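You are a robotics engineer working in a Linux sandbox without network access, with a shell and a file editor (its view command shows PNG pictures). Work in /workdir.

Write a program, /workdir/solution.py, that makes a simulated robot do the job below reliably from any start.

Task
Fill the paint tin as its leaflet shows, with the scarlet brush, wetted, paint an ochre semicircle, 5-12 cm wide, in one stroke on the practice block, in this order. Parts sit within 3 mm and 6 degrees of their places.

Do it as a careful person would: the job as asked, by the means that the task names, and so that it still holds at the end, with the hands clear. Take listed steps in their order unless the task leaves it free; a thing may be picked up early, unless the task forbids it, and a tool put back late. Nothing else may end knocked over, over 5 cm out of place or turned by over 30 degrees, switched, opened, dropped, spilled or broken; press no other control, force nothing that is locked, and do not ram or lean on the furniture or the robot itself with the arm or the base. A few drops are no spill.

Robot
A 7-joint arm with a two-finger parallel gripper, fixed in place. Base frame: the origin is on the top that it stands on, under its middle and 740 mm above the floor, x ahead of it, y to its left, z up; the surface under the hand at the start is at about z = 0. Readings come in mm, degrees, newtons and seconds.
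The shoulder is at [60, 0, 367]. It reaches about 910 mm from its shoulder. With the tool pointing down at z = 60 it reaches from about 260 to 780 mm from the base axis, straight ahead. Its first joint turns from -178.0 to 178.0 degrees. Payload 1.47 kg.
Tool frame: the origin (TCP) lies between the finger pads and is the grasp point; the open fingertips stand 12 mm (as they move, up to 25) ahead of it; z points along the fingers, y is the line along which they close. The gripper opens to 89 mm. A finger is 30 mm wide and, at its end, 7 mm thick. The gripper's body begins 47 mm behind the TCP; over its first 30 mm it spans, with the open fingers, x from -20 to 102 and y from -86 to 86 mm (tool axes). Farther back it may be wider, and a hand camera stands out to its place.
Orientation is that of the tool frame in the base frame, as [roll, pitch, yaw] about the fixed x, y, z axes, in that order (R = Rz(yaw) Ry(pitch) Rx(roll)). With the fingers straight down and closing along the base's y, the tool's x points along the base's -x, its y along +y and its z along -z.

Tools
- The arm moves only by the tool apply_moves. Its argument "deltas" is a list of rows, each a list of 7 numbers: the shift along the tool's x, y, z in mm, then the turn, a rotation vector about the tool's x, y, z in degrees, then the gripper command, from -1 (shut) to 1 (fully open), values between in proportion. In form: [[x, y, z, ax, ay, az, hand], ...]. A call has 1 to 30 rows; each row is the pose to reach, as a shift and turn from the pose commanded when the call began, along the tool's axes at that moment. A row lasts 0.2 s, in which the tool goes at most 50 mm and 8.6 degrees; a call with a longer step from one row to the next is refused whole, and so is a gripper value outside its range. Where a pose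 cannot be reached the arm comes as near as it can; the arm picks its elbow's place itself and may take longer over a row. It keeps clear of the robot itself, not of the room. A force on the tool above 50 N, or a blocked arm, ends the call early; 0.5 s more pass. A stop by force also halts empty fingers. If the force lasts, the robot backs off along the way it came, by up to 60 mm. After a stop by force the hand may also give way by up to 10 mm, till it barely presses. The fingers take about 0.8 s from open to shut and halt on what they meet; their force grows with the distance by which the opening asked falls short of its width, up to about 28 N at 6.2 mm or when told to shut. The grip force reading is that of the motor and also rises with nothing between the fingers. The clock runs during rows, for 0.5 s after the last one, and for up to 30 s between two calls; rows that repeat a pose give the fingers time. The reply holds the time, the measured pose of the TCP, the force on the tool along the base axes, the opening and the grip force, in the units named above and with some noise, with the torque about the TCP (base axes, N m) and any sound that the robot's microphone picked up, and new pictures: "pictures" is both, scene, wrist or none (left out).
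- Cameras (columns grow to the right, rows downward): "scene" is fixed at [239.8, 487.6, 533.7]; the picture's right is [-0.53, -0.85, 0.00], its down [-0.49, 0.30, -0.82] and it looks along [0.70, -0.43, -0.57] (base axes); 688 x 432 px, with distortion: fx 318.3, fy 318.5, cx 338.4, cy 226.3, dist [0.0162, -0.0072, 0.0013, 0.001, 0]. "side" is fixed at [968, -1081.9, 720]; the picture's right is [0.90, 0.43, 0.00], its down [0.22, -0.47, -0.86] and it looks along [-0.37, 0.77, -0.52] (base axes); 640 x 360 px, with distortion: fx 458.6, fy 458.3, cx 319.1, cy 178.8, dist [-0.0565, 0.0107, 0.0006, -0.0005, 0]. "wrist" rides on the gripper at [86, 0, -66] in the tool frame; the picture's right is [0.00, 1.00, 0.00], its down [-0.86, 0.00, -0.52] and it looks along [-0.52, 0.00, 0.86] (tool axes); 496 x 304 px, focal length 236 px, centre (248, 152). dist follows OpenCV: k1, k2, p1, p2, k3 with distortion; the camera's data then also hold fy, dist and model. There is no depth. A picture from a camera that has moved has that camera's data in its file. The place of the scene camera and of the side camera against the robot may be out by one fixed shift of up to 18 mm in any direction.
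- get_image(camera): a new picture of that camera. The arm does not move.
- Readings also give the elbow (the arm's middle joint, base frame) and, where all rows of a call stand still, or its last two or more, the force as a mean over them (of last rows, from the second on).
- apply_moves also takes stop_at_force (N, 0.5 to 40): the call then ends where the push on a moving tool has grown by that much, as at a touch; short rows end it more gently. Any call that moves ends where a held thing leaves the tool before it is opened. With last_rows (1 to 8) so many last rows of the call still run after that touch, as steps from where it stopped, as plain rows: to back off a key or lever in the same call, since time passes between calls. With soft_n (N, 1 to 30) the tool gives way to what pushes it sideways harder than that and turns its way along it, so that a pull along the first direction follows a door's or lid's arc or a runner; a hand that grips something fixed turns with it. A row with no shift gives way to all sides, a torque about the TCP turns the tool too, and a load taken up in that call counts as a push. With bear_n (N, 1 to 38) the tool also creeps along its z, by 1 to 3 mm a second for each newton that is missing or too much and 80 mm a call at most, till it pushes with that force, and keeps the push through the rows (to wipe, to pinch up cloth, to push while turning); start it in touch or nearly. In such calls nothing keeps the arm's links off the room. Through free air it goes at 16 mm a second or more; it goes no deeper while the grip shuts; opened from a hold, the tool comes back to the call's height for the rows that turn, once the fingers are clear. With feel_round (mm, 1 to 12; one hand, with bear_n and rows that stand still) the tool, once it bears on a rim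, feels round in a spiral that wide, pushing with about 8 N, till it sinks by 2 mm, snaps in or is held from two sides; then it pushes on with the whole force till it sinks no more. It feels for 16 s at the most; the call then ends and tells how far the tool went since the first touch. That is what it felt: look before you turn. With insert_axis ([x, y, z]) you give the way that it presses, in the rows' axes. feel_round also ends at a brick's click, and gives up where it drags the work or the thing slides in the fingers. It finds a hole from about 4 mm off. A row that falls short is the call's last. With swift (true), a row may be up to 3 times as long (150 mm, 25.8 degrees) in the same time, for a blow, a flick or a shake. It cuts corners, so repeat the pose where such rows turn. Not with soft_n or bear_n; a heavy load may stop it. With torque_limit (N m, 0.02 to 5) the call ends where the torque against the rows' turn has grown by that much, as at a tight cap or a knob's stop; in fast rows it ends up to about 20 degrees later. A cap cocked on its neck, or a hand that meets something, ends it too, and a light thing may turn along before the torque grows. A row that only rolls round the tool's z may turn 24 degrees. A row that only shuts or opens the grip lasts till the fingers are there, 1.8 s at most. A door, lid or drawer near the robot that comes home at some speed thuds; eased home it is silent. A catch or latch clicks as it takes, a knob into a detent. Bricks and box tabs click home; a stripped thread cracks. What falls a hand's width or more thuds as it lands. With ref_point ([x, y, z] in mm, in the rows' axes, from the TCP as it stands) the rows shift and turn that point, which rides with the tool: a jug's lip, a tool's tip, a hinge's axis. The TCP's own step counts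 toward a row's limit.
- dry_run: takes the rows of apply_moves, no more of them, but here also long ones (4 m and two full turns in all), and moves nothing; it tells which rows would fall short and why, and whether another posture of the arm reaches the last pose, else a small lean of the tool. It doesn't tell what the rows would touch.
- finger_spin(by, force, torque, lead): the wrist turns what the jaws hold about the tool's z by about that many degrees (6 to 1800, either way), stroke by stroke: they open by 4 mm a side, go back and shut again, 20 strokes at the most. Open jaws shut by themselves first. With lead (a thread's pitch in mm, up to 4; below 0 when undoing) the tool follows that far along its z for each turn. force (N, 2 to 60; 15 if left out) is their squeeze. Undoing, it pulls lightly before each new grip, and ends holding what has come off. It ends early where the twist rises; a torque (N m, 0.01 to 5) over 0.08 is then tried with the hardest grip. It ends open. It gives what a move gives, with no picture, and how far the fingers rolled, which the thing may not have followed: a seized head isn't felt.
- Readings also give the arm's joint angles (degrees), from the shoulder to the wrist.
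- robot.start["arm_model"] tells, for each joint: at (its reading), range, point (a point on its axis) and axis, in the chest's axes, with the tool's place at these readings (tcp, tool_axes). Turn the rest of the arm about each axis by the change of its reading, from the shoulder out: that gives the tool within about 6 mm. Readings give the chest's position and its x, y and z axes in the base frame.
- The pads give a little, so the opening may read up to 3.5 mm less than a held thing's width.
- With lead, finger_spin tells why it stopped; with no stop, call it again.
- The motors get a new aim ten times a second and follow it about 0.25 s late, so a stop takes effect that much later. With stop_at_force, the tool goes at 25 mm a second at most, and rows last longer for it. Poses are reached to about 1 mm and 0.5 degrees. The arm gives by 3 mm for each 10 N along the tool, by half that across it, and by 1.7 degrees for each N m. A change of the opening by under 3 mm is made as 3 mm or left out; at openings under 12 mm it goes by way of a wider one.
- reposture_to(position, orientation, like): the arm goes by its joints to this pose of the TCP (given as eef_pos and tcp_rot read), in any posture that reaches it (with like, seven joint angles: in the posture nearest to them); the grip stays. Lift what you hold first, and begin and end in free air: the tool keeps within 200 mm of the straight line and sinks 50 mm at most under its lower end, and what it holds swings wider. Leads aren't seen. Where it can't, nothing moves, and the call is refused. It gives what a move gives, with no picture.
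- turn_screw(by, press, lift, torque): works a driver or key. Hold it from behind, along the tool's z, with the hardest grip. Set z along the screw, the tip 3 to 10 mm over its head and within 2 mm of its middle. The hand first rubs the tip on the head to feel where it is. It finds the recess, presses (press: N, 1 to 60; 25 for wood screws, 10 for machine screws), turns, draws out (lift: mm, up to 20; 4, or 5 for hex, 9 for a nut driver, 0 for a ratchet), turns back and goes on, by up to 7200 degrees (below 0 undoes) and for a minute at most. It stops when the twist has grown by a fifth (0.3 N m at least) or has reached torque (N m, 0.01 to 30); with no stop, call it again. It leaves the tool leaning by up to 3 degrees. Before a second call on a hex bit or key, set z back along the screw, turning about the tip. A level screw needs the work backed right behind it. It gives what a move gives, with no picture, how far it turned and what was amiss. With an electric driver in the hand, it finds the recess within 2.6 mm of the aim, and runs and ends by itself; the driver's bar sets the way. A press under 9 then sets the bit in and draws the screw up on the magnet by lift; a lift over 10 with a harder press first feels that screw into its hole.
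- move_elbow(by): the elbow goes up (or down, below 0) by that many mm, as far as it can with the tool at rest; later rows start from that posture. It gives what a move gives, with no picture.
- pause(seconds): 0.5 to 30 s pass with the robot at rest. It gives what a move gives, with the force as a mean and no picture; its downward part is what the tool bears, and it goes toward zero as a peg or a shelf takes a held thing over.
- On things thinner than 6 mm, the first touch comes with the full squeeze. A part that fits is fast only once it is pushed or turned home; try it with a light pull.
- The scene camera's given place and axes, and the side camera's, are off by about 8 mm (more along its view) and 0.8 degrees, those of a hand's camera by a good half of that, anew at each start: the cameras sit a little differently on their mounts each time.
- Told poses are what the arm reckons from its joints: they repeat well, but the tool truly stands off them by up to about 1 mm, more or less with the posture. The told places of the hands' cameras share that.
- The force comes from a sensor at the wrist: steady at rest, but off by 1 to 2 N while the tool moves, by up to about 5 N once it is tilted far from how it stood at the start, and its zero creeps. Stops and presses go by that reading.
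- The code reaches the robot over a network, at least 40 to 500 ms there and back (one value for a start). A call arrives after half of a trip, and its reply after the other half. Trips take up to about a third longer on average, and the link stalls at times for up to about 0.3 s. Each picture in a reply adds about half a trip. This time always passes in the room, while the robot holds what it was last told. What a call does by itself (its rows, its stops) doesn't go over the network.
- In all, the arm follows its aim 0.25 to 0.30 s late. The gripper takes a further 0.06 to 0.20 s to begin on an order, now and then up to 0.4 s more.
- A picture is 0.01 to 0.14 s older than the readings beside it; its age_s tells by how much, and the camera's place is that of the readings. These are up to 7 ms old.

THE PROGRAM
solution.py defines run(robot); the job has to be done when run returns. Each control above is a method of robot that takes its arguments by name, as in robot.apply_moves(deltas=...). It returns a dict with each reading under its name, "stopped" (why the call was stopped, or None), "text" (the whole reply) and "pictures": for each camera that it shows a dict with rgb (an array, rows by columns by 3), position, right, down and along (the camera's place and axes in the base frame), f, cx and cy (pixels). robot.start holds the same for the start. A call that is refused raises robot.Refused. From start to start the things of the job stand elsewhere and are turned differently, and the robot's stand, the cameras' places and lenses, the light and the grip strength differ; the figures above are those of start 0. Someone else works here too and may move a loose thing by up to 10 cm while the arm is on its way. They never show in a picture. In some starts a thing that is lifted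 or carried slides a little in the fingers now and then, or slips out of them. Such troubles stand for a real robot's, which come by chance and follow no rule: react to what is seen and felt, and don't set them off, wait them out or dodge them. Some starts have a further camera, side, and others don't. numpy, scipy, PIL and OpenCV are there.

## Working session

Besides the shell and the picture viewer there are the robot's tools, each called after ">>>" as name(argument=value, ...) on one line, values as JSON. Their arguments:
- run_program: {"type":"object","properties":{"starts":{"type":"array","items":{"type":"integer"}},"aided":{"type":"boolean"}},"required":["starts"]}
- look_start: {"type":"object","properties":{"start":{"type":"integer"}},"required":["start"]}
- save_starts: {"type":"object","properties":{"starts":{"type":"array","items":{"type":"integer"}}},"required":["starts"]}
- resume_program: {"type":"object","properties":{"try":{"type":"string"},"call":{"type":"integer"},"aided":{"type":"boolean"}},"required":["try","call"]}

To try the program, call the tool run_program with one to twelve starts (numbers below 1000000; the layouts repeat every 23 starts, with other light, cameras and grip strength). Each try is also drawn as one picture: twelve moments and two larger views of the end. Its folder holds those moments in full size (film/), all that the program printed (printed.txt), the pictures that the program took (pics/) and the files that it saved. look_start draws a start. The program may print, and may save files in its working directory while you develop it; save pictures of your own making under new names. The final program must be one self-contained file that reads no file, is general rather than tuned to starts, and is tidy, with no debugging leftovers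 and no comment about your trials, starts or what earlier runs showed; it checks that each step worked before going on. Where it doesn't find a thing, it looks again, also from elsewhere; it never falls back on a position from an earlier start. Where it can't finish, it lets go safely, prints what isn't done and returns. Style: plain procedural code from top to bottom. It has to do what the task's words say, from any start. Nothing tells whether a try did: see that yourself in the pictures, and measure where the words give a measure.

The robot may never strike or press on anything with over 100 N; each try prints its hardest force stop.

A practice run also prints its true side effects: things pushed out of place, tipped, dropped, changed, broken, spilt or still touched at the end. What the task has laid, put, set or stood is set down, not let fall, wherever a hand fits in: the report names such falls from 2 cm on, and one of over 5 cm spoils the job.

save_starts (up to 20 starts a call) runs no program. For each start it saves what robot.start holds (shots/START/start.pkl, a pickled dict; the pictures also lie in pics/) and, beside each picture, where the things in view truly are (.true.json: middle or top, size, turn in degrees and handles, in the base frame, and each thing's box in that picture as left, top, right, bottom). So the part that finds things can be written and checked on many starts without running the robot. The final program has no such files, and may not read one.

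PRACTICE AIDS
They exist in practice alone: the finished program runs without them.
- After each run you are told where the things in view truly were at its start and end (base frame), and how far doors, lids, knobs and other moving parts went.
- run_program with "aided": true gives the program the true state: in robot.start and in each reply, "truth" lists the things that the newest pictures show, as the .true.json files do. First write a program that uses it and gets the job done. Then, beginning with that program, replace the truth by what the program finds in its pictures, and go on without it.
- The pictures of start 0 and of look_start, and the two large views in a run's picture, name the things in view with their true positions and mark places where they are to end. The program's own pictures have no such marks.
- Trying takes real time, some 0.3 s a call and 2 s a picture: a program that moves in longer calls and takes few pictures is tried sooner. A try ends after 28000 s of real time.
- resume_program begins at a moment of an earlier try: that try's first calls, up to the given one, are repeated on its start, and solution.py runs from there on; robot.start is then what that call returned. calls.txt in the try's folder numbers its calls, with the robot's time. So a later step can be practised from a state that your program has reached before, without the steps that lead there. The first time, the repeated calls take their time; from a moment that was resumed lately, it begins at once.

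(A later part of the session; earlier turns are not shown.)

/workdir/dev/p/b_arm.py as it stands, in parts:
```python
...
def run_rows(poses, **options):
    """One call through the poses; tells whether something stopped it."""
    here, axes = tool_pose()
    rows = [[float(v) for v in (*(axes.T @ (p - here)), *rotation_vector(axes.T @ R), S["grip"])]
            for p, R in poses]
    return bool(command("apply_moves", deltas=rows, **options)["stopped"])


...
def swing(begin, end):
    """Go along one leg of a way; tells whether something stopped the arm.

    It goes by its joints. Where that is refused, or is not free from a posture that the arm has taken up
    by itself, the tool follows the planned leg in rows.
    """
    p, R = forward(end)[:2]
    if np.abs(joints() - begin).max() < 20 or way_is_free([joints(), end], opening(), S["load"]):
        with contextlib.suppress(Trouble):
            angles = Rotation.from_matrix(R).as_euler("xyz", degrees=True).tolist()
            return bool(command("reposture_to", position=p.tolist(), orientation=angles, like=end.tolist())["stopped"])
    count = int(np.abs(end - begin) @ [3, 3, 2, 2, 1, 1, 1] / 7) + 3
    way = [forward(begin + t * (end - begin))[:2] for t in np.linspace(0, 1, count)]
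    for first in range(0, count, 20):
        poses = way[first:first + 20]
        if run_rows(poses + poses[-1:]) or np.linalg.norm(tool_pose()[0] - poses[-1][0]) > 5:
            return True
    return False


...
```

View /workdir/v/a.png

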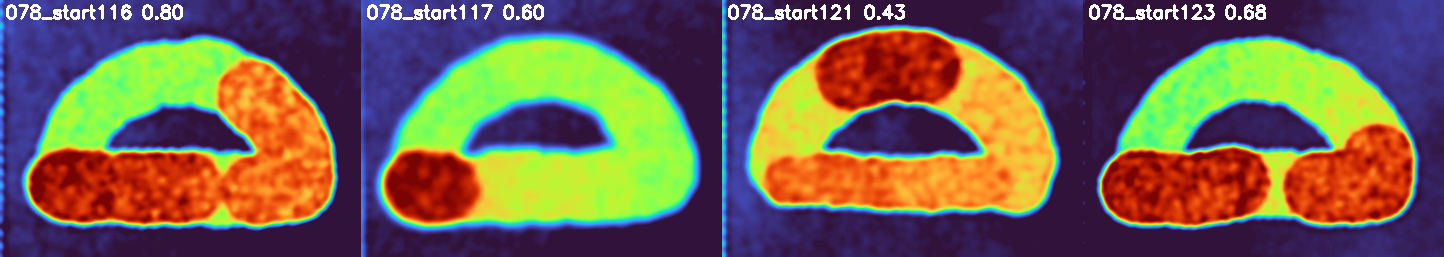

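>>> run_program(starts=[124,113,126,127,128,129,130,131,132,133,134,135])

```text
start 124: the program ran to its end; ended at 860 s after 424 calls; force stops 0; side effects: none; picture: runs/083_start124/film.png
truly, at the start (base frame, mm): studio paint tin middle [230.0, 310.0, 17.0], turned -90.0 degrees; lemon yellow whole pan middle [154.0, 492.0, 18.0], turned -86.0 degrees; yellow ochre whole pan middle [205.0, 689.0, 18.0], turned -49.0 degrees; orange whole pan middle [452.0, 306.0, 18.0], turned -17.0 degrees; cadmium red whole pan middle [343.0, 601.0, 18.0], turned -24.0 degrees; rose whole pan middle [131.0, 641.0, 12.0], turned -126.0 degrees; violet whole pan middle [251.0, 442.0, 18.0], turned -94.0 degrees; cobalt blue whole pan middle [301.0, 680.0, 18.0], turned -172.0 degrees; turquoise whole pan middle [86.0, 504.0, 6.0], turned -45.0 degrees; sap green whole pan middle [219.0, 524.0, 18.0], turned -83.0 degrees; burnt umber whole pan middle [256.0, 672.0, 18.0], turned 4.0 degrees; lamp black whole pan middle [245.0, 608.0, 18.0], turned -112.0 degrees; chinese white whole pan middle [429.0, 519.0, 18.0], turned -16.0 degrees; travel brush tube middle [381.0, 510.0, 24.0], turned -90.0 degrees; scarlet brush middle [320.0, 35.0, 27.0], turned 90.0 degrees; practice block middle [220.0, 105.0, 16.0], turned -90.0 degrees
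truly, at the end (base frame, mm): studio paint tin middle [230.0, 310.0, 17.0], turned -90.0 degrees; lemon yellow whole pan middle [265.0, 370.0, 22.0], turned -90.0 degrees; yellow ochre whole pan middle [265.0, 345.0, 22.0], turned -90.0 degrees; orange whole pan middle [266.0, 321.0, 22.0], turned -90.0 degrees; cadmium red whole pan middle [265.0, 298.0, 22.0], turned 90.0 degrees; rose whole pan middle [265.0, 275.0, 22.0], turned -90.0 degrees; violet whole pan middle [265.0, 250.0, 22.0], turned 90.0 degrees; cobalt blue whole pan middle [220.0, 369.0, 22.0], turned 90.0 degrees; turquoise whole pan middle [219.0, 346.0, 22.0], turned -90.0 degrees; sap green whole pan middle [219.0, 322.0, 22.0], turned -90.0 degrees; burnt umber whole pan middle [219.0, 298.0, 22.0], turned 90.0 degrees; lamp black whole pan middle [219.0, 274.0, 22.0], turned 90.0 degrees; chinese white whole pan middle [219.0, 251.0, 22.0], turned -90.0 degrees; travel brush tube middle [183.0, 311.0, 21.0], turned -90.0 degrees; scarlet brush middle [319.0, 36.0, 27.0], turned 90.0 degrees; practice block middle [220.0, 105.0, 16.0], turned -90.0 degrees
The tin is filled and the semicircle is painted.

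start 113: the program ran to its end; ended at 1235 s after 630 calls; force stops 0; side effects: none; picture: runs/083_start113/film.png
truly, at the start (base frame, mm): studio paint tin middle [230.0, 310.0, 17.0], turned -90.0 degrees; lemon yellow whole pan middle [249.0, 518.0, 18.0], turned -103.0 degrees; yellow ochre whole pan middle [131.0, 233.0, 12.0], turned -79.0 degrees; orange whole pan middle [340.0, 492.0, 18.0], turned 121.0 degrees; cadmium red whole pan middle [325.0, 565.0, 18.0], turned -176.0 degrees; rose whole pan middle [254.0, 453.0, 18.0], turned 120.0 degrees; violet whole pan middle [162.0, 677.0, 18.0], turned -66.0 degrees; cobalt blue whole pan middle [441.0, 547.0, 18.0], turned -140.0 degrees; turquoise whole pan middle [82.0, 637.0, 6.0], turned 51.0 degrees; sap green whole pan middle [125.0, 350.0, 6.0], turned 108.0 degrees; burnt umber whole pan middle [204.0, 466.0, 18.0], turned 97.0 degrees; lamp black whole pan middle [131.0, 552.0, 6.0], turned 18.0 degrees; chinese white whole pan middle [443.0, 326.0, 18.0], turned -95.0 degrees; travel brush tube middle [380.0, 510.0, 24.0], turned -90.0 degrees; scarlet brush middle [320.0, 35.0, 27.0], turned 90.0 degrees; practice block middle [220.0, 105.0, 16.0], turned -90.0 degrees
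truly, at the end (base frame, mm): studio paint tin middle [279.0, 282.0, 17.0], turned -80.0 degrees; lemon yellow whole pan middle [304.0, 347.0, 22.0], turned -80.0 degrees; yellow ochre whole pan middle [308.0, 322.0, 22.0], turned -80.0 degrees; orange whole pan middle [312.0, 300.0, 22.0], turned -81.0 degrees; cadmium red whole pan middle [316.0, 277.0, 22.0], turned -80.0 degrees; rose whole pan middle [320.0, 252.0, 22.0], turned 100.0 degrees; violet whole pan middle [324.0, 229.0, 22.0], turned -80.0 degrees; cobalt blue whole pan middle [258.0, 338.0, 22.0], turned -80.0 degrees; turquoise whole pan middle [262.0, 315.0, 22.0], turned 100.0 degrees; sap green whole pan middle [267.0, 291.0, 22.0], turned 100.0 degrees; burnt umber whole pan middle [271.0, 268.0, 22.0], turned -80.0 degrees; lamp black whole pan middle [275.0, 244.0, 22.0], turned -80.0 degrees; chinese white whole pan middle [280.0, 221.0, 22.0], turned 100.0 degrees; travel brush tube middle [234.0, 273.0, 20.0], turned -80.0 degrees; scarlet brush middle [319.0, 33.0, 27.0], turned 90.0 degrees; practice block middle [220.0, 105.0, 16.0], turned -90.0 degrees
Trying again: the pan did not show as it was
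The tin is filled and the semicircle is painted.

start 126: the program ran to its end; ended at 868 s after 454 calls; force stops 0; side effects: none; picture: runs/083_start126/film.png
truly, at the start (base frame, mm): studio paint tin middle [417.0, 92.0, 17.0], turned -135.0 degrees; lemon yellow whole pan middle [700.0, 358.0, 18.0], turned -97.0 degrees; yellow ochre whole pan middle [581.0, 257.0, 18.0], turned -102.0 degrees; orange whole pan middle [629.0, 47.0, 18.0], turned 128.0 degrees; cadmium red whole pan middle [770.0, 216.0, 18.0], turned 165.0 degrees; rose whole pan middle [475.0, 283.0, 12.0], turned 43.0 degrees; violet whole pan middle [229.0, 120.0, 6.0], turned -113.0 degrees; cobalt blue whole pan middle [716.0, 201.0, 18.0], turned -3.0 degrees; turquoise whole pan middle [676.0, 310.0, 18.0], turned -144.0 degrees; sap green whole pan middle [484.0, 417.0, 6.0], turned -18.0 degrees; burnt umber whole pan middle [413.0, 372.0, 6.0], turned -114.0 degrees; lamp black whole pan middle [665.0, 404.0, 18.0], turned -69.0 degrees; chinese white whole pan middle [629.0, 138.0, 18.0], turned -40.0 degrees; travel brush tube middle [665.0, 127.0, 24.0], turned -135.0 degrees; scarlet brush middle [286.0, -166.0, 27.0], turned 45.0 degrees; practice block middle [265.0, -46.0, 16.0], turned -135.0 degrees
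truly, at the end (base frame, mm): studio paint tin middle [417.0, 92.0, 17.0], turned -135.0 degrees; lemon yellow whole pan middle [486.0, 109.0, 22.0], turned 45.0 degrees; yellow ochre whole pan middle [468.0, 91.0, 22.0], turned -135.0 degrees; orange whole pan middle [452.0, 75.0, 22.0], turned -135.0 degrees; cadmium red whole pan middle [435.0, 58.0, 22.0], turned 45.0 degrees; rose whole pan middle [418.0, 42.0, 22.0], turned 45.0 degrees; violet whole pan middle [401.0, 24.0, 22.0], turned -134.0 degrees; cobalt blue whole pan middle [452.0, 141.0, 22.0], turned 45.0 degrees; turquoise whole pan middle [435.0, 124.0, 22.0], turned -135.0 degrees; sap green whole pan middle [419.0, 107.0, 22.0], turned 45.0 degrees; burnt umber whole pan middle [402.0, 90.0, 22.0], turned 45.0 degrees; lamp black whole pan middle [385.0, 74.0, 22.0], turned -135.0 degrees; chinese white whole pan middle [368.0, 56.0, 22.0], turned -136.0 degrees; travel brush tube middle [385.0, 125.0, 21.0], turned -135.0 degrees; scarlet brush middle [287.0, -165.0, 27.0], turned 45.0 degrees; practice block middle [265.0, -46.0, 16.0], turned -135.0 degrees
The tin is filled and the semicircle is painted.

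start 127: the program ran to its end; ended at 927 s after 508 calls; force stops 0; side effects: none; picture: runs/083_start127/film.png
truly, at the start (base frame, mm): studio paint tin middle [509.0, -184.0, 17.0], turned -45.0 degrees; lemon yellow whole pan middle [315.0, -36.0, 18.0], turned 124.0 degrees; yellow ochre whole pan middle [392.0, -32.0, 18.0], turned 62.0 degrees; orange whole pan middle [423.0, 23.0, 18.0], turned 138.0 degrees; cadmium red whole pan middle [450.0, 148.0, 18.0], turned -131.0 degrees; rose whole pan middle [296.0, 51.0, 18.0], turned 26.0 degrees; violet whole pan middle [306.0, -133.0, 10.0], turned -95.0 degrees; cobalt blue whole pan middle [320.0, 136.0, 18.0], turned -96.0 degrees; turquoise whole pan middle [231.0, 35.0, 18.0], turned 149.0 degrees; sap green whole pan middle [190.0, -201.0, 6.0], turned -172.0 degrees; burnt umber whole pan middle [191.0, -137.0, 6.0], turned -119.0 degrees; lamp black whole pan middle [239.0, -167.0, 6.0], turned 177.0 degrees; chinese white whole pan middle [563.0, 51.0, 18.0], turned 113.0 degrees; travel brush tube middle [474.0, 64.0, 24.0], turned -45.0 degrees; scarlet brush middle [767.0, -315.0, 27.0], turned 135.0 degrees; practice block middle [647.0, -336.0, 16.0], turned -45.0 degrees
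truly, at the end (base frame, mm): studio paint tin middle [509.0, -183.0, 17.0], turned -45.0 degrees; lemon yellow whole pan middle [492.0, -115.0, 22.0], turned 135.0 degrees; yellow ochre whole pan middle [509.0, -132.0, 22.0], turned 135.0 degrees; orange whole pan middle [526.0, -149.0, 22.0], turned 135.0 degrees; cadmium red whole pan middle [543.0, -166.0, 22.0], turned 135.0 degrees; rose whole pan middle [560.0, -183.0, 22.0], turned -45.0 degrees; violet whole pan middle [577.0, -200.0, 22.0], turned -45.0 degrees; cobalt blue whole pan middle [460.0, -148.0, 22.0], turned -45.0 degrees; turquoise whole pan middle [476.0, -165.0, 22.0], turned -45.0 degrees; sap green whole pan middle [494.0, -181.0, 22.0], turned -45.0 degrees; burnt umber whole pan middle [511.0, -199.0, 22.0], turned 135.0 degrees; lamp black whole pan middle [528.0, -216.0, 22.0], turned 135.0 degrees; chinese white whole pan middle [544.0, -232.0, 22.0], turned 135.0 degrees; travel brush tube middle [477.0, -216.0, 20.0], turned -45.0 degrees; scarlet brush middle [770.0, -317.0, 27.0], turned 135.0 degrees; practice block middle [647.0, -336.0, 16.0], turned -45.0 degrees
Trying again: the arm stopped on its way (the held thing left the tool; the commanded pose is now the measured one)
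Trying again: the thing slipped out of the fingers
Trying again: the arm stopped on its way (the held thing left the tool; the commanded pose is now the measured one)
The tin is filled and the semicircle is painted.

start 128: the program ran to its end; ended at 903 s after 505 calls; force stops 0; side effects: none; picture: runs/083_start128/film.png
truly, at the start (base frame, mm): studio paint tin middle [230.0, 360.0, 17.0], turned -90.0 degrees; lemon yellow whole pan middle [252.0, 695.0, 18.0], turned 169.0 degrees; yellow ochre whole pan middle [132.0, 610.0, 12.0], turned -139.0 degrees; orange whole pan middle [431.0, 549.0, 18.0], turned -162.0 degrees; cadmium red whole pan middle [463.0, 608.0, 18.0], turned -114.0 degrees; rose whole pan middle [161.0, 505.0, 18.0], turned 41.0 degrees; violet whole pan middle [238.0, 580.0, 18.0], turned 78.0 degrees; cobalt blue whole pan middle [435.0, 657.0, 18.0], turned 22.0 degrees; turquoise whole pan middle [208.0, 723.0, 18.0], turned 32.0 degrees; sap green whole pan middle [160.0, 704.0, 18.0], turned -124.0 degrees; burnt umber whole pan middle [181.0, 652.0, 18.0], turned 158.0 degrees; lamp black whole pan middle [227.0, 645.0, 18.0], turned -23.0 degrees; chinese white whole pan middle [415.0, 488.0, 18.0], turned 149.0 degrees; travel brush tube middle [380.0, 560.0, 24.0], turned -90.0 degrees; scarlet brush middle [320.0, 85.0, 27.0], turned 90.0 degrees; practice block middle [220.0, 155.0, 16.0], turned -90.0 degrees
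truly, at the end (base frame, mm): studio paint tin middle [230.0, 360.0, 17.0], turned -90.0 degrees; lemon yellow whole pan middle [266.0, 419.0, 22.0], turned 90.0 degrees; yellow ochre whole pan middle [265.0, 395.0, 22.0], turned -90.0 degrees; orange whole pan middle [265.0, 371.0, 22.0], turned -90.0 degrees; cadmium red whole pan middle [265.0, 347.0, 22.0], turned 90.0 degrees; rose whole pan middle [266.0, 324.0, 22.0], turned -91.0 degrees; violet whole pan middle [265.0, 300.0, 22.0], turned -90.0 degrees; cobalt blue whole pan middle [220.0, 420.0, 22.0], turned 90.0 degrees; turquoise whole pan middle [220.0, 395.0, 22.0], turned 90.0 degrees; sap green whole pan middle [219.0, 372.0, 22.0], turned -90.0 degrees; burnt umber whole pan middle [219.0, 347.0, 22.0], turned -91.0 degrees; lamp black whole pan middle [219.0, 323.0, 22.0], turned -90.0 degrees; chinese white whole pan middle [219.0, 300.0, 22.0], turned 90.0 degrees; travel brush tube middle [184.0, 359.0, 20.0], turned -90.0 degrees; scarlet brush middle [320.0, 85.0, 27.0], turned 91.0 degrees; practice block middle [220.0, 155.0, 16.0], turned -90.0 degrees
Trying again: the arm stopped on its way (the held thing left the tool; the commanded pose is now the measured one)
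Trying again: the arm stopped on its way (the held thing left the tool; the commanded pose is now the measured one)
The tin is filled and the semicircle is painted.

start 129: the program ran to its end; ended at 991 s after 526 calls; force stops 0; side effects: none; picture: runs/083_start129/film.png
truly, at the start (base frame, mm): studio paint tin middle [230.0, 410.0, 17.0], turned -90.0 degrees; lemon yellow whole pan middle [259.0, 586.0, 18.0], turned -14.0 degrees; yellow ochre whole pan middle [174.0, 787.0, 18.0], turned 66.0 degrees; orange whole pan middle [482.0, 433.0, 10.0], turned 6.0 degrees; cadmium red whole pan middle [355.0, 697.0, 18.0], turned 29.0 degrees; rose whole pan middle [132.0, 606.0, 10.0], turned -7.0 degrees; violet whole pan middle [177.0, 678.0, 18.0], turned 28.0 degrees; cobalt blue whole pan middle [262.0, 777.0, 18.0], turned -131.0 degrees; turquoise whole pan middle [251.0, 672.0, 18.0], turned 18.0 degrees; sap green whole pan middle [90.0, 344.0, 6.0], turned 46.0 degrees; burnt umber whole pan middle [192.0, 585.0, 18.0], turned 73.0 degrees; lamp black whole pan middle [99.0, 727.0, 6.0], turned 50.0 degrees; chinese white whole pan middle [312.0, 530.0, 18.0], turned 42.0 degrees; travel brush tube middle [380.0, 610.0, 24.0], turned -90.0 degrees; scarlet brush middle [320.0, 135.0, 27.0], turned 90.0 degrees; practice block middle [220.0, 205.0, 16.0], turned -90.0 degrees
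truly, at the end (base frame, mm): studio paint tin middle [230.0, 410.0, 17.0], turned -90.0 degrees; lemon yellow whole pan middle [266.0, 470.0, 22.0], turned -90.0 degrees; yellow ochre whole pan middle [266.0, 446.0, 22.0], turned 90.0 degrees; orange whole pan middle [266.0, 422.0, 22.0], turned 90.0 degrees; cadmium red whole pan middle [266.0, 399.0, 22.0], turned 90.0 degrees; rose whole pan middle [266.0, 375.0, 22.0], turned -90.0 degrees; violet whole pan middle [266.0, 351.0, 22.0], turned -90.0 degrees; cobalt blue whole pan middle [220.0, 470.0, 22.0], turned -90.0 degrees; turquoise whole pan middle [220.0, 446.0, 22.0], turned 90.0 degrees; sap green whole pan middle [220.0, 422.0, 22.0], turned 90.0 degrees; burnt umber whole pan middle [220.0, 399.0, 22.0], turned -90.0 degrees; lamp black whole pan middle [220.0, 375.0, 22.0], turned 90.0 degrees; chinese white whole pan middle [220.0, 350.0, 22.0], turned -90.0 degrees; travel brush tube middle [184.0, 409.0, 20.0], turned -90.0 degrees; scarlet brush middle [321.0, 136.0, 27.0], turned 90.0 degrees; practice block middle [220.0, 205.0, 16.0], turned -90.0 degrees
The tin is filled and the semicircle is painted.

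start 130: the program ran to its end; ended at 1125 s after 621 calls; force stops 0; side effects: none; picture: runs/083_start130/film.png
truly, at the start (base frame, mm): studio paint tin middle [241.0, 354.0, 17.0], turned -89.0 degrees; lemon yellow whole pan middle [259.0, 739.0, 18.0], turned 170.0 degrees; yellow ochre whole pan middle [254.0, 499.0, 18.0], turned 24.0 degrees; orange whole pan middle [339.0, 518.0, 18.0], turned 148.0 degrees; cadmium red whole pan middle [342.0, 737.0, 18.0], turned -51.0 degrees; rose whole pan middle [219.0, 699.0, 18.0], turned 163.0 degrees; violet whole pan middle [148.0, 592.0, 14.0], turned -96.0 degrees; cobalt blue whole pan middle [279.0, 654.0, 18.0], turned 89.0 degrees; turquoise whole pan middle [46.0, 587.0, 6.0], turned -63.0 degrees; sap green whole pan middle [145.0, 440.0, 13.0], turned -75.0 degrees; burnt umber whole pan middle [81.0, 255.0, 6.0], turned -100.0 degrees; lamp black whole pan middle [172.0, 495.0, 18.0], turned 90.0 degrees; chinese white whole pan middle [421.0, 559.0, 18.0], turned -174.0 degrees; travel brush tube middle [389.0, 556.0, 24.0], turned -89.0 degrees; scarlet brush middle [335.0, 80.0, 27.0], turned 91.0 degrees; practice block middle [234.0, 149.0, 16.0], turned -89.0 degrees
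truly, at the end (base frame, mm): studio paint tin middle [242.0, 353.0, 17.0], turned -89.0 degrees; lemon yellow whole pan middle [277.0, 412.0, 22.0], turned 91.0 degrees; yellow ochre whole pan middle [277.0, 389.0, 22.0], turned 91.0 degrees; orange whole pan middle [278.0, 365.0, 22.0], turned 91.0 degrees; cadmium red whole pan middle [278.0, 342.0, 22.0], turned -89.0 degrees; rose whole pan middle [278.0, 318.0, 22.0], turned -89.0 degrees; violet whole pan middle [278.0, 293.0, 22.0], turned 91.0 degrees; cobalt blue whole pan middle [231.0, 413.0, 22.0], turned 90.0 degrees; turquoise whole pan middle [232.0, 388.0, 22.0], turned -89.0 degrees; sap green whole pan middle [232.0, 365.0, 22.0], turned 90.0 degrees; burnt umber whole pan middle [232.0, 341.0, 22.0], turned 91.0 degrees; lamp black whole pan middle [232.0, 317.0, 22.0], turned -89.0 degrees; chinese white whole pan middle [232.0, 293.0, 22.0], turned 90.0 degrees; travel brush tube middle [196.0, 353.0, 20.0], turned -89.0 degrees; scarlet brush middle [336.0, 80.0, 27.0], turned 90.0 degrees; practice block middle [234.0, 149.0, 16.0], turned -89.0 degrees
Trying again: the arm stopped on its way (the held thing left the tool; the commanded pose is now the measured one)
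Trying again: the fingers did not shut on the thing
The tin is filled and the semicircle is painted.

start 131: the program ran to its end; ended at 860 s after 447 calls; force stops 0; side effects: none; picture: runs/083_start131/film.png
truly, at the start (base frame, mm): studio paint tin middle [230.0, 310.0, 17.0], turned -90.0 degrees; lemon yellow whole pan middle [256.0, 654.0, 18.0], turned 124.0 degrees; yellow ochre whole pan middle [117.0, 274.0, 6.0], turned 175.0 degrees; orange whole pan middle [454.0, 400.0, 18.0], turned 172.0 degrees; cadmium red whole pan middle [412.0, 589.0, 18.0], turned 127.0 degrees; rose whole pan middle [203.0, 460.0, 18.0], turned -7.0 degrees; violet whole pan middle [48.0, 567.0, 6.0], turned -6.0 degrees; cobalt blue whole pan middle [264.0, 421.0, 18.0], turned 97.0 degrees; turquoise whole pan middle [251.0, 610.0, 18.0], turned -96.0 degrees; sap green whole pan middle [197.0, 659.0, 18.0], turned 137.0 degrees; burnt umber whole pan middle [158.0, 504.0, 18.0], turned -78.0 degrees; lamp black whole pan middle [96.0, 585.0, 6.0], turned 129.0 degrees; chinese white whole pan middle [446.0, 498.0, 18.0], turned -20.0 degrees; travel brush tube middle [380.0, 510.0, 24.0], turned -90.0 degrees; scarlet brush middle [320.0, 35.0, 27.0], turned 90.0 degrees; practice block middle [220.0, 105.0, 16.0], turned -90.0 degrees
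truly, at the end (base frame, mm): studio paint tin middle [230.0, 308.0, 17.0], turned -90.0 degrees; lemon yellow whole pan middle [265.0, 367.0, 22.0], turned 90.0 degrees; yellow ochre whole pan middle [266.0, 344.0, 22.0], turned -90.0 degrees; orange whole pan middle [265.0, 320.0, 22.0], turned 90.0 degrees; cadmium red whole pan middle [266.0, 296.0, 22.0], turned -90.0 degrees; rose whole pan middle [265.0, 272.0, 22.0], turned -90.0 degrees; violet whole pan middle [266.0, 249.0, 22.0], turned -90.0 degrees; cobalt blue whole pan middle [219.0, 367.0, 22.0], turned -90.0 degrees; turquoise whole pan middle [220.0, 343.0, 22.0], turned -90.0 degrees; sap green whole pan middle [219.0, 320.0, 22.0], turned 90.0 degrees; burnt umber whole pan middle [219.0, 296.0, 22.0], turned 90.0 degrees; lamp black whole pan middle [220.0, 272.0, 22.0], turned 90.0 degrees; chinese white whole pan middle [220.0, 248.0, 22.0], turned 90.0 degrees; travel brush tube middle [184.0, 309.0, 20.0], turned -90.0 degrees; scarlet brush middle [320.0, 34.0, 27.0], turned 90.0 degrees; practice block middle [220.0, 105.0, 16.0], turned -90.0 degrees
The tin is filled and the semicircle is painted.

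start 132: the program ran to its end; ended at 830 s after 393 calls; force stops 0; side effects: none; picture: runs/083_start132/film.png
truly, at the start (base frame, mm): studio paint tin middle [509.0, -184.0, 17.0], turned -45.0 degrees; lemon yellow whole pan middle [415.0, -227.0, 6.0], turned 38.0 degrees; yellow ochre whole pan middle [341.0, -147.0, 14.0], turned -83.0 degrees; orange whole pan middle [555.0, 91.0, 18.0], turned -176.0 degrees; cadmium red whole pan middle [397.0, 31.0, 18.0], turned 126.0 degrees; rose whole pan middle [366.0, -57.0, 18.0], turned -82.0 degrees; violet whole pan middle [286.0, -24.0, 18.0], turned 152.0 degrees; cobalt blue whole pan middle [453.0, 168.0, 18.0], turned 57.0 degrees; turquoise whole pan middle [236.0, -140.0, 6.0], turned 132.0 degrees; sap green whole pan middle [493.0, -352.0, 6.0], turned -107.0 degrees; burnt umber whole pan middle [218.0, -206.0, 6.0], turned 137.0 degrees; lamp black whole pan middle [288.0, 47.0, 18.0], turned 88.0 degrees; chinese white whole pan middle [513.0, 130.0, 18.0], turned -176.0 degrees; travel brush tube middle [474.0, 64.0, 24.0], turned -45.0 degrees; scarlet brush middle [767.0, -315.0, 27.0], turned 135.0 degrees; practice block middle [647.0, -336.0, 16.0], turned -45.0 degrees
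truly, at the end (base frame, mm): studio paint tin middle [509.0, -183.0, 17.0], turned -45.0 degrees; lemon yellow whole pan middle [493.0, -116.0, 22.0], turned 134.0 degrees; yellow ochre whole pan middle [509.0, -132.0, 22.0], turned 135.0 degrees; orange whole pan middle [527.0, -149.0, 22.0], turned -45.0 degrees; cadmium red whole pan middle [543.0, -166.0, 22.0], turned -45.0 degrees; rose whole pan middle [560.0, -183.0, 22.0], turned -45.0 degrees; violet whole pan middle [577.0, -199.0, 22.0], turned 135.0 degrees; cobalt blue whole pan middle [460.0, -148.0, 22.0], turned 135.0 degrees; turquoise whole pan middle [477.0, -164.0, 22.0], turned -45.0 degrees; sap green whole pan middle [494.0, -182.0, 22.0], turned -45.0 degrees; burnt umber whole pan middle [511.0, -199.0, 22.0], turned 136.0 degrees; lamp black whole pan middle [527.0, -215.0, 22.0], turned -45.0 degrees; chinese white whole pan middle [544.0, -232.0, 22.0], turned 135.0 degrees; travel brush tube middle [476.0, -215.0, 21.0], turned -45.0 degrees; scarlet brush middle [768.0, -315.0, 27.0], turned 135.0 degrees; practice block middle [647.0, -336.0, 16.0], turned -45.0 degrees
The tin is filled and the semicircle is painted.

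start 133: the program ran to its end; ended at 1246 s after 567 calls; force stops 0; side effects: none; picture: runs/083_start133/film.png
truly, at the start (base frame, mm): studio paint tin middle [505.0, 238.0, 17.0], turned 0.0 degrees; lemon yellow whole pan middle [273.0, 193.0, 18.0], turned 37.0 degrees; yellow ochre whole pan middle [137.0, 220.0, 18.0], turned -92.0 degrees; orange whole pan middle [385.0, 371.0, 18.0], turned 55.0 degrees; cadmium red whole pan middle [136.0, 275.0, 18.0], turned 65.0 degrees; rose whole pan middle [402.0, 134.0, 10.0], turned 65.0 degrees; violet whole pan middle [336.0, 213.0, 18.0], turned -174.0 degrees; cobalt blue whole pan middle [110.0, 341.0, 18.0], turned -176.0 degrees; turquoise whole pan middle [352.0, -43.0, 6.0], turned -135.0 degrees; sap green whole pan middle [671.0, 99.0, 6.0], turned 16.0 degrees; burnt umber whole pan middle [461.0, 127.0, 6.0], turned -23.0 degrees; lamp black whole pan middle [211.0, 155.0, 18.0], turned 84.0 degrees; chinese white whole pan middle [329.0, 351.0, 18.0], turned -114.0 degrees; travel brush tube middle [305.0, 388.0, 24.0], turned 0.0 degrees; scarlet brush middle [780.0, 327.0, 27.0], turned 180.0 degrees; practice block middle [710.0, 227.0, 16.0], turned 0.0 degrees
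truly, at the end (base frame, mm): studio paint tin middle [505.0, 237.0, 17.0], turned 0.0 degrees; lemon yellow whole pan middle [445.0, 273.0, 22.0], turned 180.0 degrees; yellow ochre whole pan middle [469.0, 274.0, 22.0], turned 0.0 degrees; orange whole pan middle [492.0, 273.0, 22.0], turned -180.0 degrees; cadmium red whole pan middle [516.0, 273.0, 22.0], turned 180.0 degrees; rose whole pan middle [541.0, 273.0, 22.0], turned 180.0 degrees; violet whole pan middle [564.0, 273.0, 22.0], turned -180.0 degrees; cobalt blue whole pan middle [445.0, 227.0, 22.0], turned -180.0 degrees; turquoise whole pan middle [468.0, 227.0, 22.0], turned 0.0 degrees; sap green whole pan middle [493.0, 227.0, 22.0], turned -180.0 degrees; burnt umber whole pan middle [516.0, 227.0, 22.0], turned -180.0 degrees; lamp black whole pan middle [540.0, 227.0, 22.0], turned 0.0 degrees; chinese white whole pan middle [564.0, 227.0, 22.0], turned -180.0 degrees; travel brush tube middle [505.0, 192.0, 21.0], turned 0.0 degrees; scarlet brush middle [593.0, 101.0, 242.0], turned -118.0 degrees; practice block middle [710.0, 227.0, 16.0], turned 0.0 degrees
Trying again: the arm stopped on its way (the held thing left the tool; the commanded pose is now the measured one)
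Trying again: the arm stopped on its way (the held thing left the tool; the commanded pose is now the measured one)
Trying again: the arm stopped on its way (the held thing left the tool; the commanded pose is now the measured one)
Trying again: the brush's rests cannot be reached
While backing off: the brush's rests cannot be reached
While backing off: the brush's rests cannot be reached
While backing off: the brush's rests cannot be reached
While backing off: the brush's rests cannot be reached
While backing off: the brush's rests cannot be reached
While backing off: the brush's rests cannot be reached
Not done: the semicircle, putting the brush back
While backing off: the brush's rests cannot be reached

start 134: the program ran to its end; ended at 872 s after 479 calls; force stops 0; side effects: none; picture: runs/083_start134/film.png
truly, at the start (base frame, mm): studio paint tin middle [237.0, 349.0, 17.0], turned -92.0 degrees; lemon yellow whole pan middle [224.0, 501.0, 18.0], turned 78.0 degrees; yellow ochre whole pan middle [177.0, 716.0, 18.0], turned 31.0 degrees; orange whole pan middle [447.0, 267.0, 18.0], turned -155.0 degrees; cadmium red whole pan middle [393.0, 667.0, 18.0], turned 90.0 degrees; rose whole pan middle [66.0, 592.0, 6.0], turned 170.0 degrees; violet whole pan middle [89.0, 504.0, 6.0], turned -96.0 degrees; cobalt blue whole pan middle [345.0, 690.0, 18.0], turned -10.0 degrees; turquoise whole pan middle [157.0, 612.0, 15.0], turned 68.0 degrees; sap green whole pan middle [208.0, 660.0, 18.0], turned 59.0 degrees; burnt umber whole pan middle [235.0, 601.0, 18.0], turned -37.0 degrees; lamp black whole pan middle [196.0, 551.0, 18.0], turned 60.0 degrees; chinese white whole pan middle [345.0, 471.0, 18.0], turned 10.0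 degrees; travel brush tube middle [395.0, 543.0, 24.0], turned -92.0 degrees; scarlet brush middle [316.0, 71.0, 27.0], turned 88.0 degrees; practice block middle [219.0, 145.0, 16.0], turned -92.0 degrees
truly, at the end (base frame, mm): studio paint tin middle [237.0, 350.0, 17.0], turned -92.0 degrees; lemon yellow whole pan middle [275.0, 407.0, 22.0], turned 87.0 degrees; yellow ochre whole pan middle [274.0, 383.0, 22.0], turned 88.0 degrees; orange whole pan middle [273.0, 360.0, 22.0], turned 88.0 degrees; cadmium red whole pan middle [272.0, 337.0, 22.0], turned -92.0 degrees; rose whole pan middle [271.0, 313.0, 22.0], turned 88.0 degrees; violet whole pan middle [270.0, 289.0, 22.0], turned 88.0 degrees; cobalt blue whole pan middle [229.0, 409.0, 22.0], turned -92.0 degrees; turquoise whole pan middle [228.0, 386.0, 22.0], turned -93.0 degrees; sap green whole pan middle [227.0, 362.0, 22.0], turned 87.0 degrees; burnt umber whole pan middle [226.0, 339.0, 22.0], turned 88.0 degrees; lamp black whole pan middle [225.0, 315.0, 22.0], turned -92.0 degrees; chinese white whole pan middle [224.0, 291.0, 22.0], turned -92.0 degrees; travel brush tube middle [191.0, 350.0, 21.0], turned -92.0 degrees; scarlet brush middle [316.0, 70.0, 27.0], turned 88.0 degrees; practice block middle [219.0, 145.0, 16.0], turned -92.0 degrees
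Trying again: the thing slipped out of the fingers
The tin is filled and the semicircle is painted.

start 135: the program ran to its end; ended at 1292 s after 617 calls; force stops 0; side effects: none; picture: runs/083_start135/film.png
truly, at the start (base frame, mm): studio paint tin middle [453.0, 127.0, 17.0], turned -135.0 degrees; lemon yellow whole pan middle [577.0, 305.0, 18.0], turned 44.0 degrees; yellow ochre whole pan middle [592.0, 403.0, 12.0], turned -132.0 degrees; orange whole pan middle [755.0, 132.0, 18.0], turned 37.0 degrees; cadmium red whole pan middle [779.0, 312.0, 18.0], turned 168.0 degrees; rose whole pan middle [717.0, 355.0, 18.0], turned 166.0 degrees; violet whole pan middle [269.0, 139.0, 6.0], turned -167.0 degrees; cobalt blue whole pan middle [616.0, 240.0, 18.0], turned 19.0 degrees; turquoise whole pan middle [634.0, 351.0, 18.0], turned 91.0 degrees; sap green whole pan middle [653.0, 456.0, 14.0], turned -133.0 degrees; burnt umber whole pan middle [323.0, 139.0, 10.0], turned 135.0 degrees; lamp black whole pan middle [389.0, 214.0, 10.0], turned -75.0 degrees; chinese white whole pan middle [637.0, -34.0, 13.0], turned 101.0 degrees; travel brush tube middle [700.0, 162.0, 24.0], turned -135.0 degrees; scarlet brush middle [322.0, -131.0, 27.0], turned 45.0 degrees; practice block middle [301.0, -11.0, 16.0], turned -135.0 degrees
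truly, at the end (base frame, mm): studio paint tin middle [453.0, 127.0, 17.0], turned -135.0 degrees; lemon yellow whole pan middle [520.0, 144.0, 22.0], turned 45.0 degrees; yellow ochre whole pan middle [503.0, 127.0, 22.0], turned -135.0 degrees; orange whole pan middle [487.0, 111.0, 22.0], turned 45.0 degrees; cadmium red whole pan middle [470.0, 94.0, 22.0], turned -135.0 degrees; rose whole pan middle [453.0, 77.0, 22.0], turned 45.0 degrees; violet whole pan middle [436.0, 60.0, 22.0], turned 45.0 degrees; cobalt blue whole pan middle [488.0, 177.0, 22.0], turned 45.0 degrees; turquoise whole pan middle [470.0, 160.0, 22.0], turned 45.0 degrees; sap green whole pan middle [454.0, 143.0, 22.0], turned -135.0 degrees; burnt umber whole pan middle [437.0, 126.0, 22.0], turned -135.0 degrees; lamp black whole pan middle [420.0, 109.0, 22.0], turned -135.0 degrees; chinese white whole pan middle [404.0, 93.0, 22.0], turned -135.0 degrees; travel brush tube middle [420.0, 161.0, 21.0], turned -135.0 degrees; scarlet brush middle [324.0, -129.0, 27.0], turned 45.0 degrees; practice block middle [301.0, -11.0, 16.0], turned -135.0 degrees
Trying again: it did not go into its place
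Trying again: the tube does not show in the groove
The tin is filled and the semicircle is painted.
```

```bash
cd /workdir; ls runs/083_start133/pics | grep png | awk -F_ '$1>440' | tr '\n' ' '; echo; sed -n '440,570p' runs/083_start133/calls.txt | sed 's/apply_moves/m/; s/reposture_to/R/' | tr '\n' ';'
```

```text
446_wrist.png 451_wrist.png 454_wrist.png 460_wrist.png 466_wrist.png 469_wrist.png 481_wrist.png 484_wrist.png 492_wrist.png 497_wrist.png 501_wrist.png 513_wrist.png 516_wrist.png 522_wrist.png 533_wrist.png 536_wrist.png 543_wrist.png 554_wrist.png 557_wrist.png 561_wrist.png 568_wrist.png 575_wrist.png 577_wrist.png 579_wrist.png 581_wrist.png 584_wrist.png 605_wrist.png 607_wrist.png 615_wrist.png 
440 959.4 s m;441 960.9 s m;442 962.0 s m;443 966.8 s m;444 968.5 s R;445 970.4 s R;446 971.6 s m;447 973.2 s m;448 975.8 s m;449 977.5 s m;450 979.2 s m;451 981.3 s R;452 982.7 s m;453 988.9 s m;454 990.4 s m;455 992.0 s m;456 994.6 s R;457 995.7 s m;458 997.5 s m;459 1001.9 s R;460 1003.0 s m;461 1004.7 s m;462 1007.3 s m;463 1009.0 s m;464 1010.8 s m;465 1012.6 s R;466 1013.7 s m;467 1015.3 s m;468 1020.2 s m;469 1021.5 s m;470 1022.9 s m;471 1024.8 s m;472 1026.1 s m;473 1027.5 s m;474 1030.1 s m;475 1031.9 s m;476 1033.4 s m;477 1034.6 s m;478 1036.3 s m;479 1039.0 s R;480 1040.2 s m;481 1042.5 s m;482 1045.1 s m;483 1046.8 s m;484 1048.5 s m;485 1051.2 s R;486 1053.2 s m;487 1054.7 s m;488 1059.4 s m;489 1060.8 s m;490 1062.1 s m;491 1064.0 s m;492 1065.4 s m;493 1066.7 s m;494 1069.3 s m;495 1071.1 s m;496 1072.6 s m;497 1073.7 s m;498 1075.9 s R;499 1077.7 s R;500 1078.8 s m;501 1080.8 s m;502 1082.5 s R;503 1084.3 s R;504 1085.5 s m;505 1087.2 s m;506 1089.5 s m;507 1091.2 s m;508 1093.0 s m;509 1094.5 s R;510 1096.1 s R;511 1097.2 s m;512 1098.8 s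 m;513 1103.9 s m;514 1105.7 s m;515 1107.2 s m;516 1109.2 s m;517 1110.3 s m;518 1112.4 s R;519 1113.5 s m;520 1115.7 s R;521 1116.8 s m;522 1118.7 s R;523 1119.8 s m;524 1125.1 s m;525 1129.1 s R;526 1130.2 s m;527 1132.1 s m;528 1134.6 s m;529 1136.5 s m;530 1138.2 s m;531 1150.6 s R;532 1152.4 s R;533 1154.2 s R;534 1157.3 s m;535 1161.4 s m;536 1163.4 s m;537 1165.0 s R;538 1167.0 s R;539 1169.1 s R;540 1170.4 s R;541 1171.8 s m;542 1175.1 s m;543 1177.5 s pause;544 1179.8 s m;545 1182.6 s R;546 1183.7 s m;547 1187.3 s R;548 1188.5 s m;549 1190.0 s m;550 1193.9 s m;551 1199.9 s m;552 1205.8 s m;553 1211.4 s m;554 1213.1 s m;555 1216.9 s R;556 1218.1 s m;557 1223.2 s R;558 1231.9 s m;559 1233.8 s m;560 1235.2 s pause;561 1236.6 s pause;562 1238.0 s pause;563 1239.4 s pause;564 1240.8 s pause;565 1242.2 s pause;566 1243.6 s pause;567 1245.8 s m;
```

View /workdir/runs/083_start133/film.png

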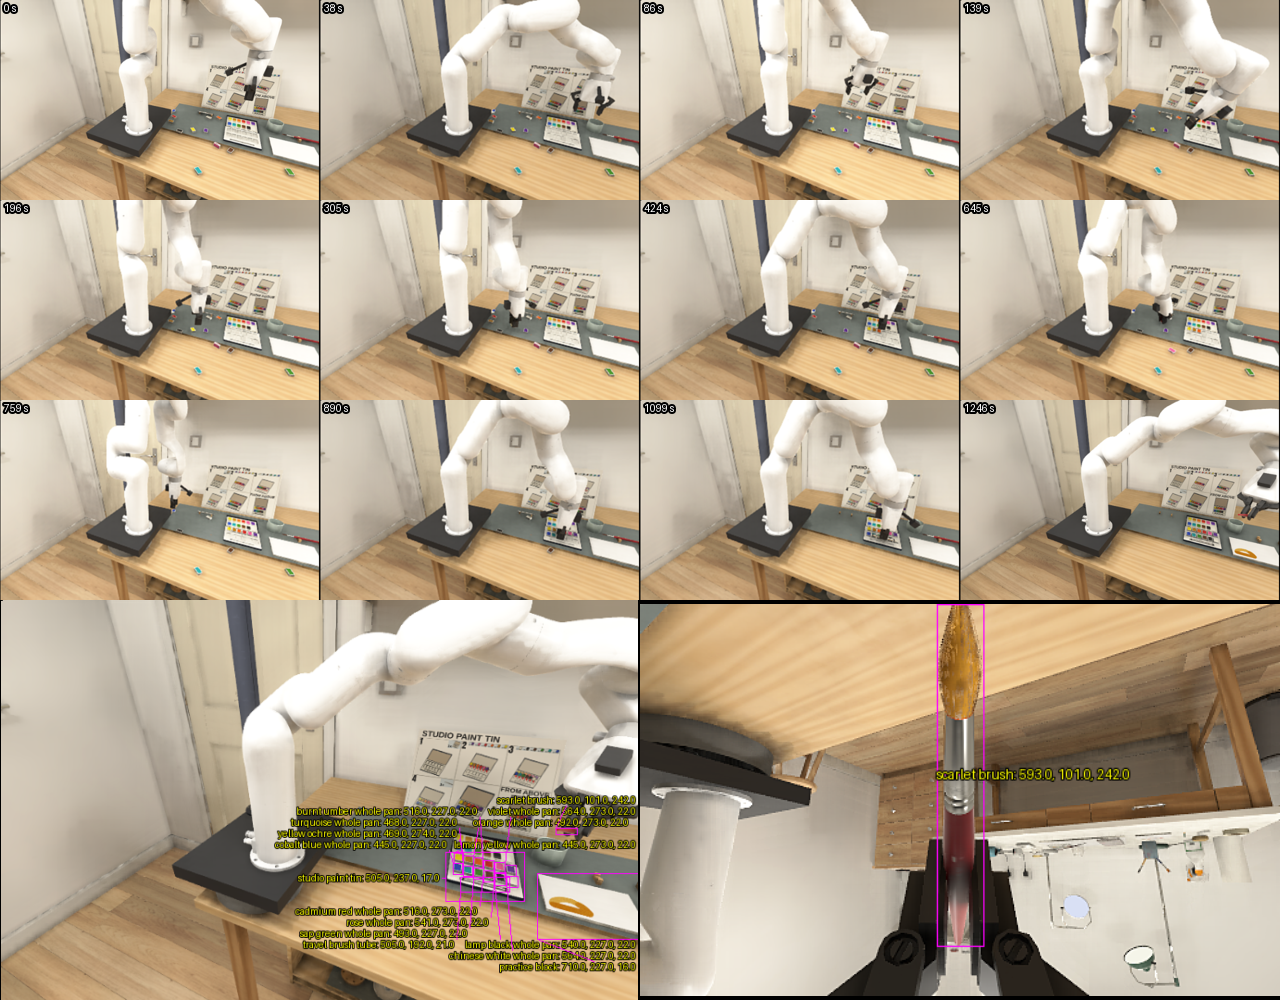

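```bash
cd /workdir && ls runs/077_start110/pics | grep png | tail -8 | tr '\n' ' '; python3 - <<'E'
import cv2, numpy as np, glob
fs=[f'runs/083_start133/pics/{i}_wrist.png' for i in (579,581,584,605,607,615)]
g=sorted(glob.glob('runs/077_start110/pics/*_wrist.png'))[-8:-2]
ims=[]
for f in fs+g:
    im=cv2.imread(f); cv2.putText(im,f.split('start')[1].replace('pics/',''),(5,20),0,0.6,(255,0,0),2); ims.append(cv2.resize(im,(496,304)))
cv2.imwrite('v/a.png',np.vstack([np.hstack(ims[k:k+3]) for k in range(0,12,3)]))
E
grep -n "def find_again" -B1 -A25 solution.py; grep -n "def note_rests" -A14 solution.py;  grep -n "def set_thing" -A18 solution.py
```

```text
471_wrist.png 473_wrist.png 477_wrist.png 497_wrist.png 499_wrist.png 508_wrist.png 523_wrist.png 525_wrist.png 884-
885:def find_again(name, distance):
886-    """Look for a thing where it was, and failing that all over the bench: the picture from close by."""
887-    for _ in range(2):
888-        view = look_at(S[name][0] + UP * THINGS[name][2], distance)
889-        pose = locate_thing(name, [view], S[name], 20)
890-        if pose is not None:
891-            set_thing(name, pose)
892-            return view
893-        pose = locate_thing(name, survey(300), (S["tin"][0] * [1, 1, 0], S["tin"][1]), 450)
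894-        if pose is not None:
895-            set_thing(name, pose)
896-    raise Trouble(f"the {name} was not found")
897-
898-
899-def on_tin(points, margin=0.0):
900-    x, y, _ = np.moveaxis(to_local(S["tin"], points), -1, 0)
901-    return within(x, y, (0, 63), (82 + margin, 126 + margin))
902-
903-
904-def over_tray(point):
905-    return bool(np.all(np.abs(to_local(S["tin"], point)[:2]) < TRAY))
906-
907-
908-def on_block(points):
909-    return np.all(np.abs(to_local(S["block"], points)[..., :2]) < BLOCK, axis=-1)
910-
860:def note_rests(name):
861-    places, half = RESTS[name]
862-    for x in places:
863-        add_box(f"rest {x}", (to_base(S[name], [x, 0, half[2]]), S[name][1]), half, 0.5)
864-
865-
866-def refine_thing(name, views, pose, z=None, stages=((8, 1.0, 1.0), (1.5, 0.5, 0.4))):
867-    draw, radius, level, period = THINGS[name][:4]
868-    for reach, pitch, step in stages:
869-        yaws = step * np.arange(-2, 3) if period > 1 else [0]
870-        score, pose = best_matches(views, draw, radius, z or level, pose, reach, pitch, yaws,
871-                                   weights=WEIGHTS.get(name, 1))[0]
872-    return score, pose
873-
874-
854:def set_thing(name, pose):
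855-    S[name] = pose
856-    half = THINGS[name][5]
857-    add_box(name, (pose[0] * [1, 1, 0] + UP * half[2], pose[1]), half, 0.5 if name == "block" else 3)
858-
859-
860-def note_rests(name):
861-    places, half = RESTS[name]
862-    for x in places:
863-        add_box(f"rest {x}", (to_base(S[name], [x, 0, half[2]]), S[name][1]), half, 0.5)
864-
865-
866-def refine_thing(name, views, pose, z=None, stages=((8, 1.0, 1.0), (1.5, 0.5, 0.4))):
867-    draw, radius, level, period = THINGS[name][:4]
868-    for reach, pitch, step in stages:
869-        yaws = step * np.arange(-2, 3) if period > 1 else [0]
870-        score, pose = best_matches(views, draw, radius, z or level, pose, reach, pitch, yaws,
871-                                   weights=WEIGHTS.get(name, 1))[0]
872-    return score, pose
```

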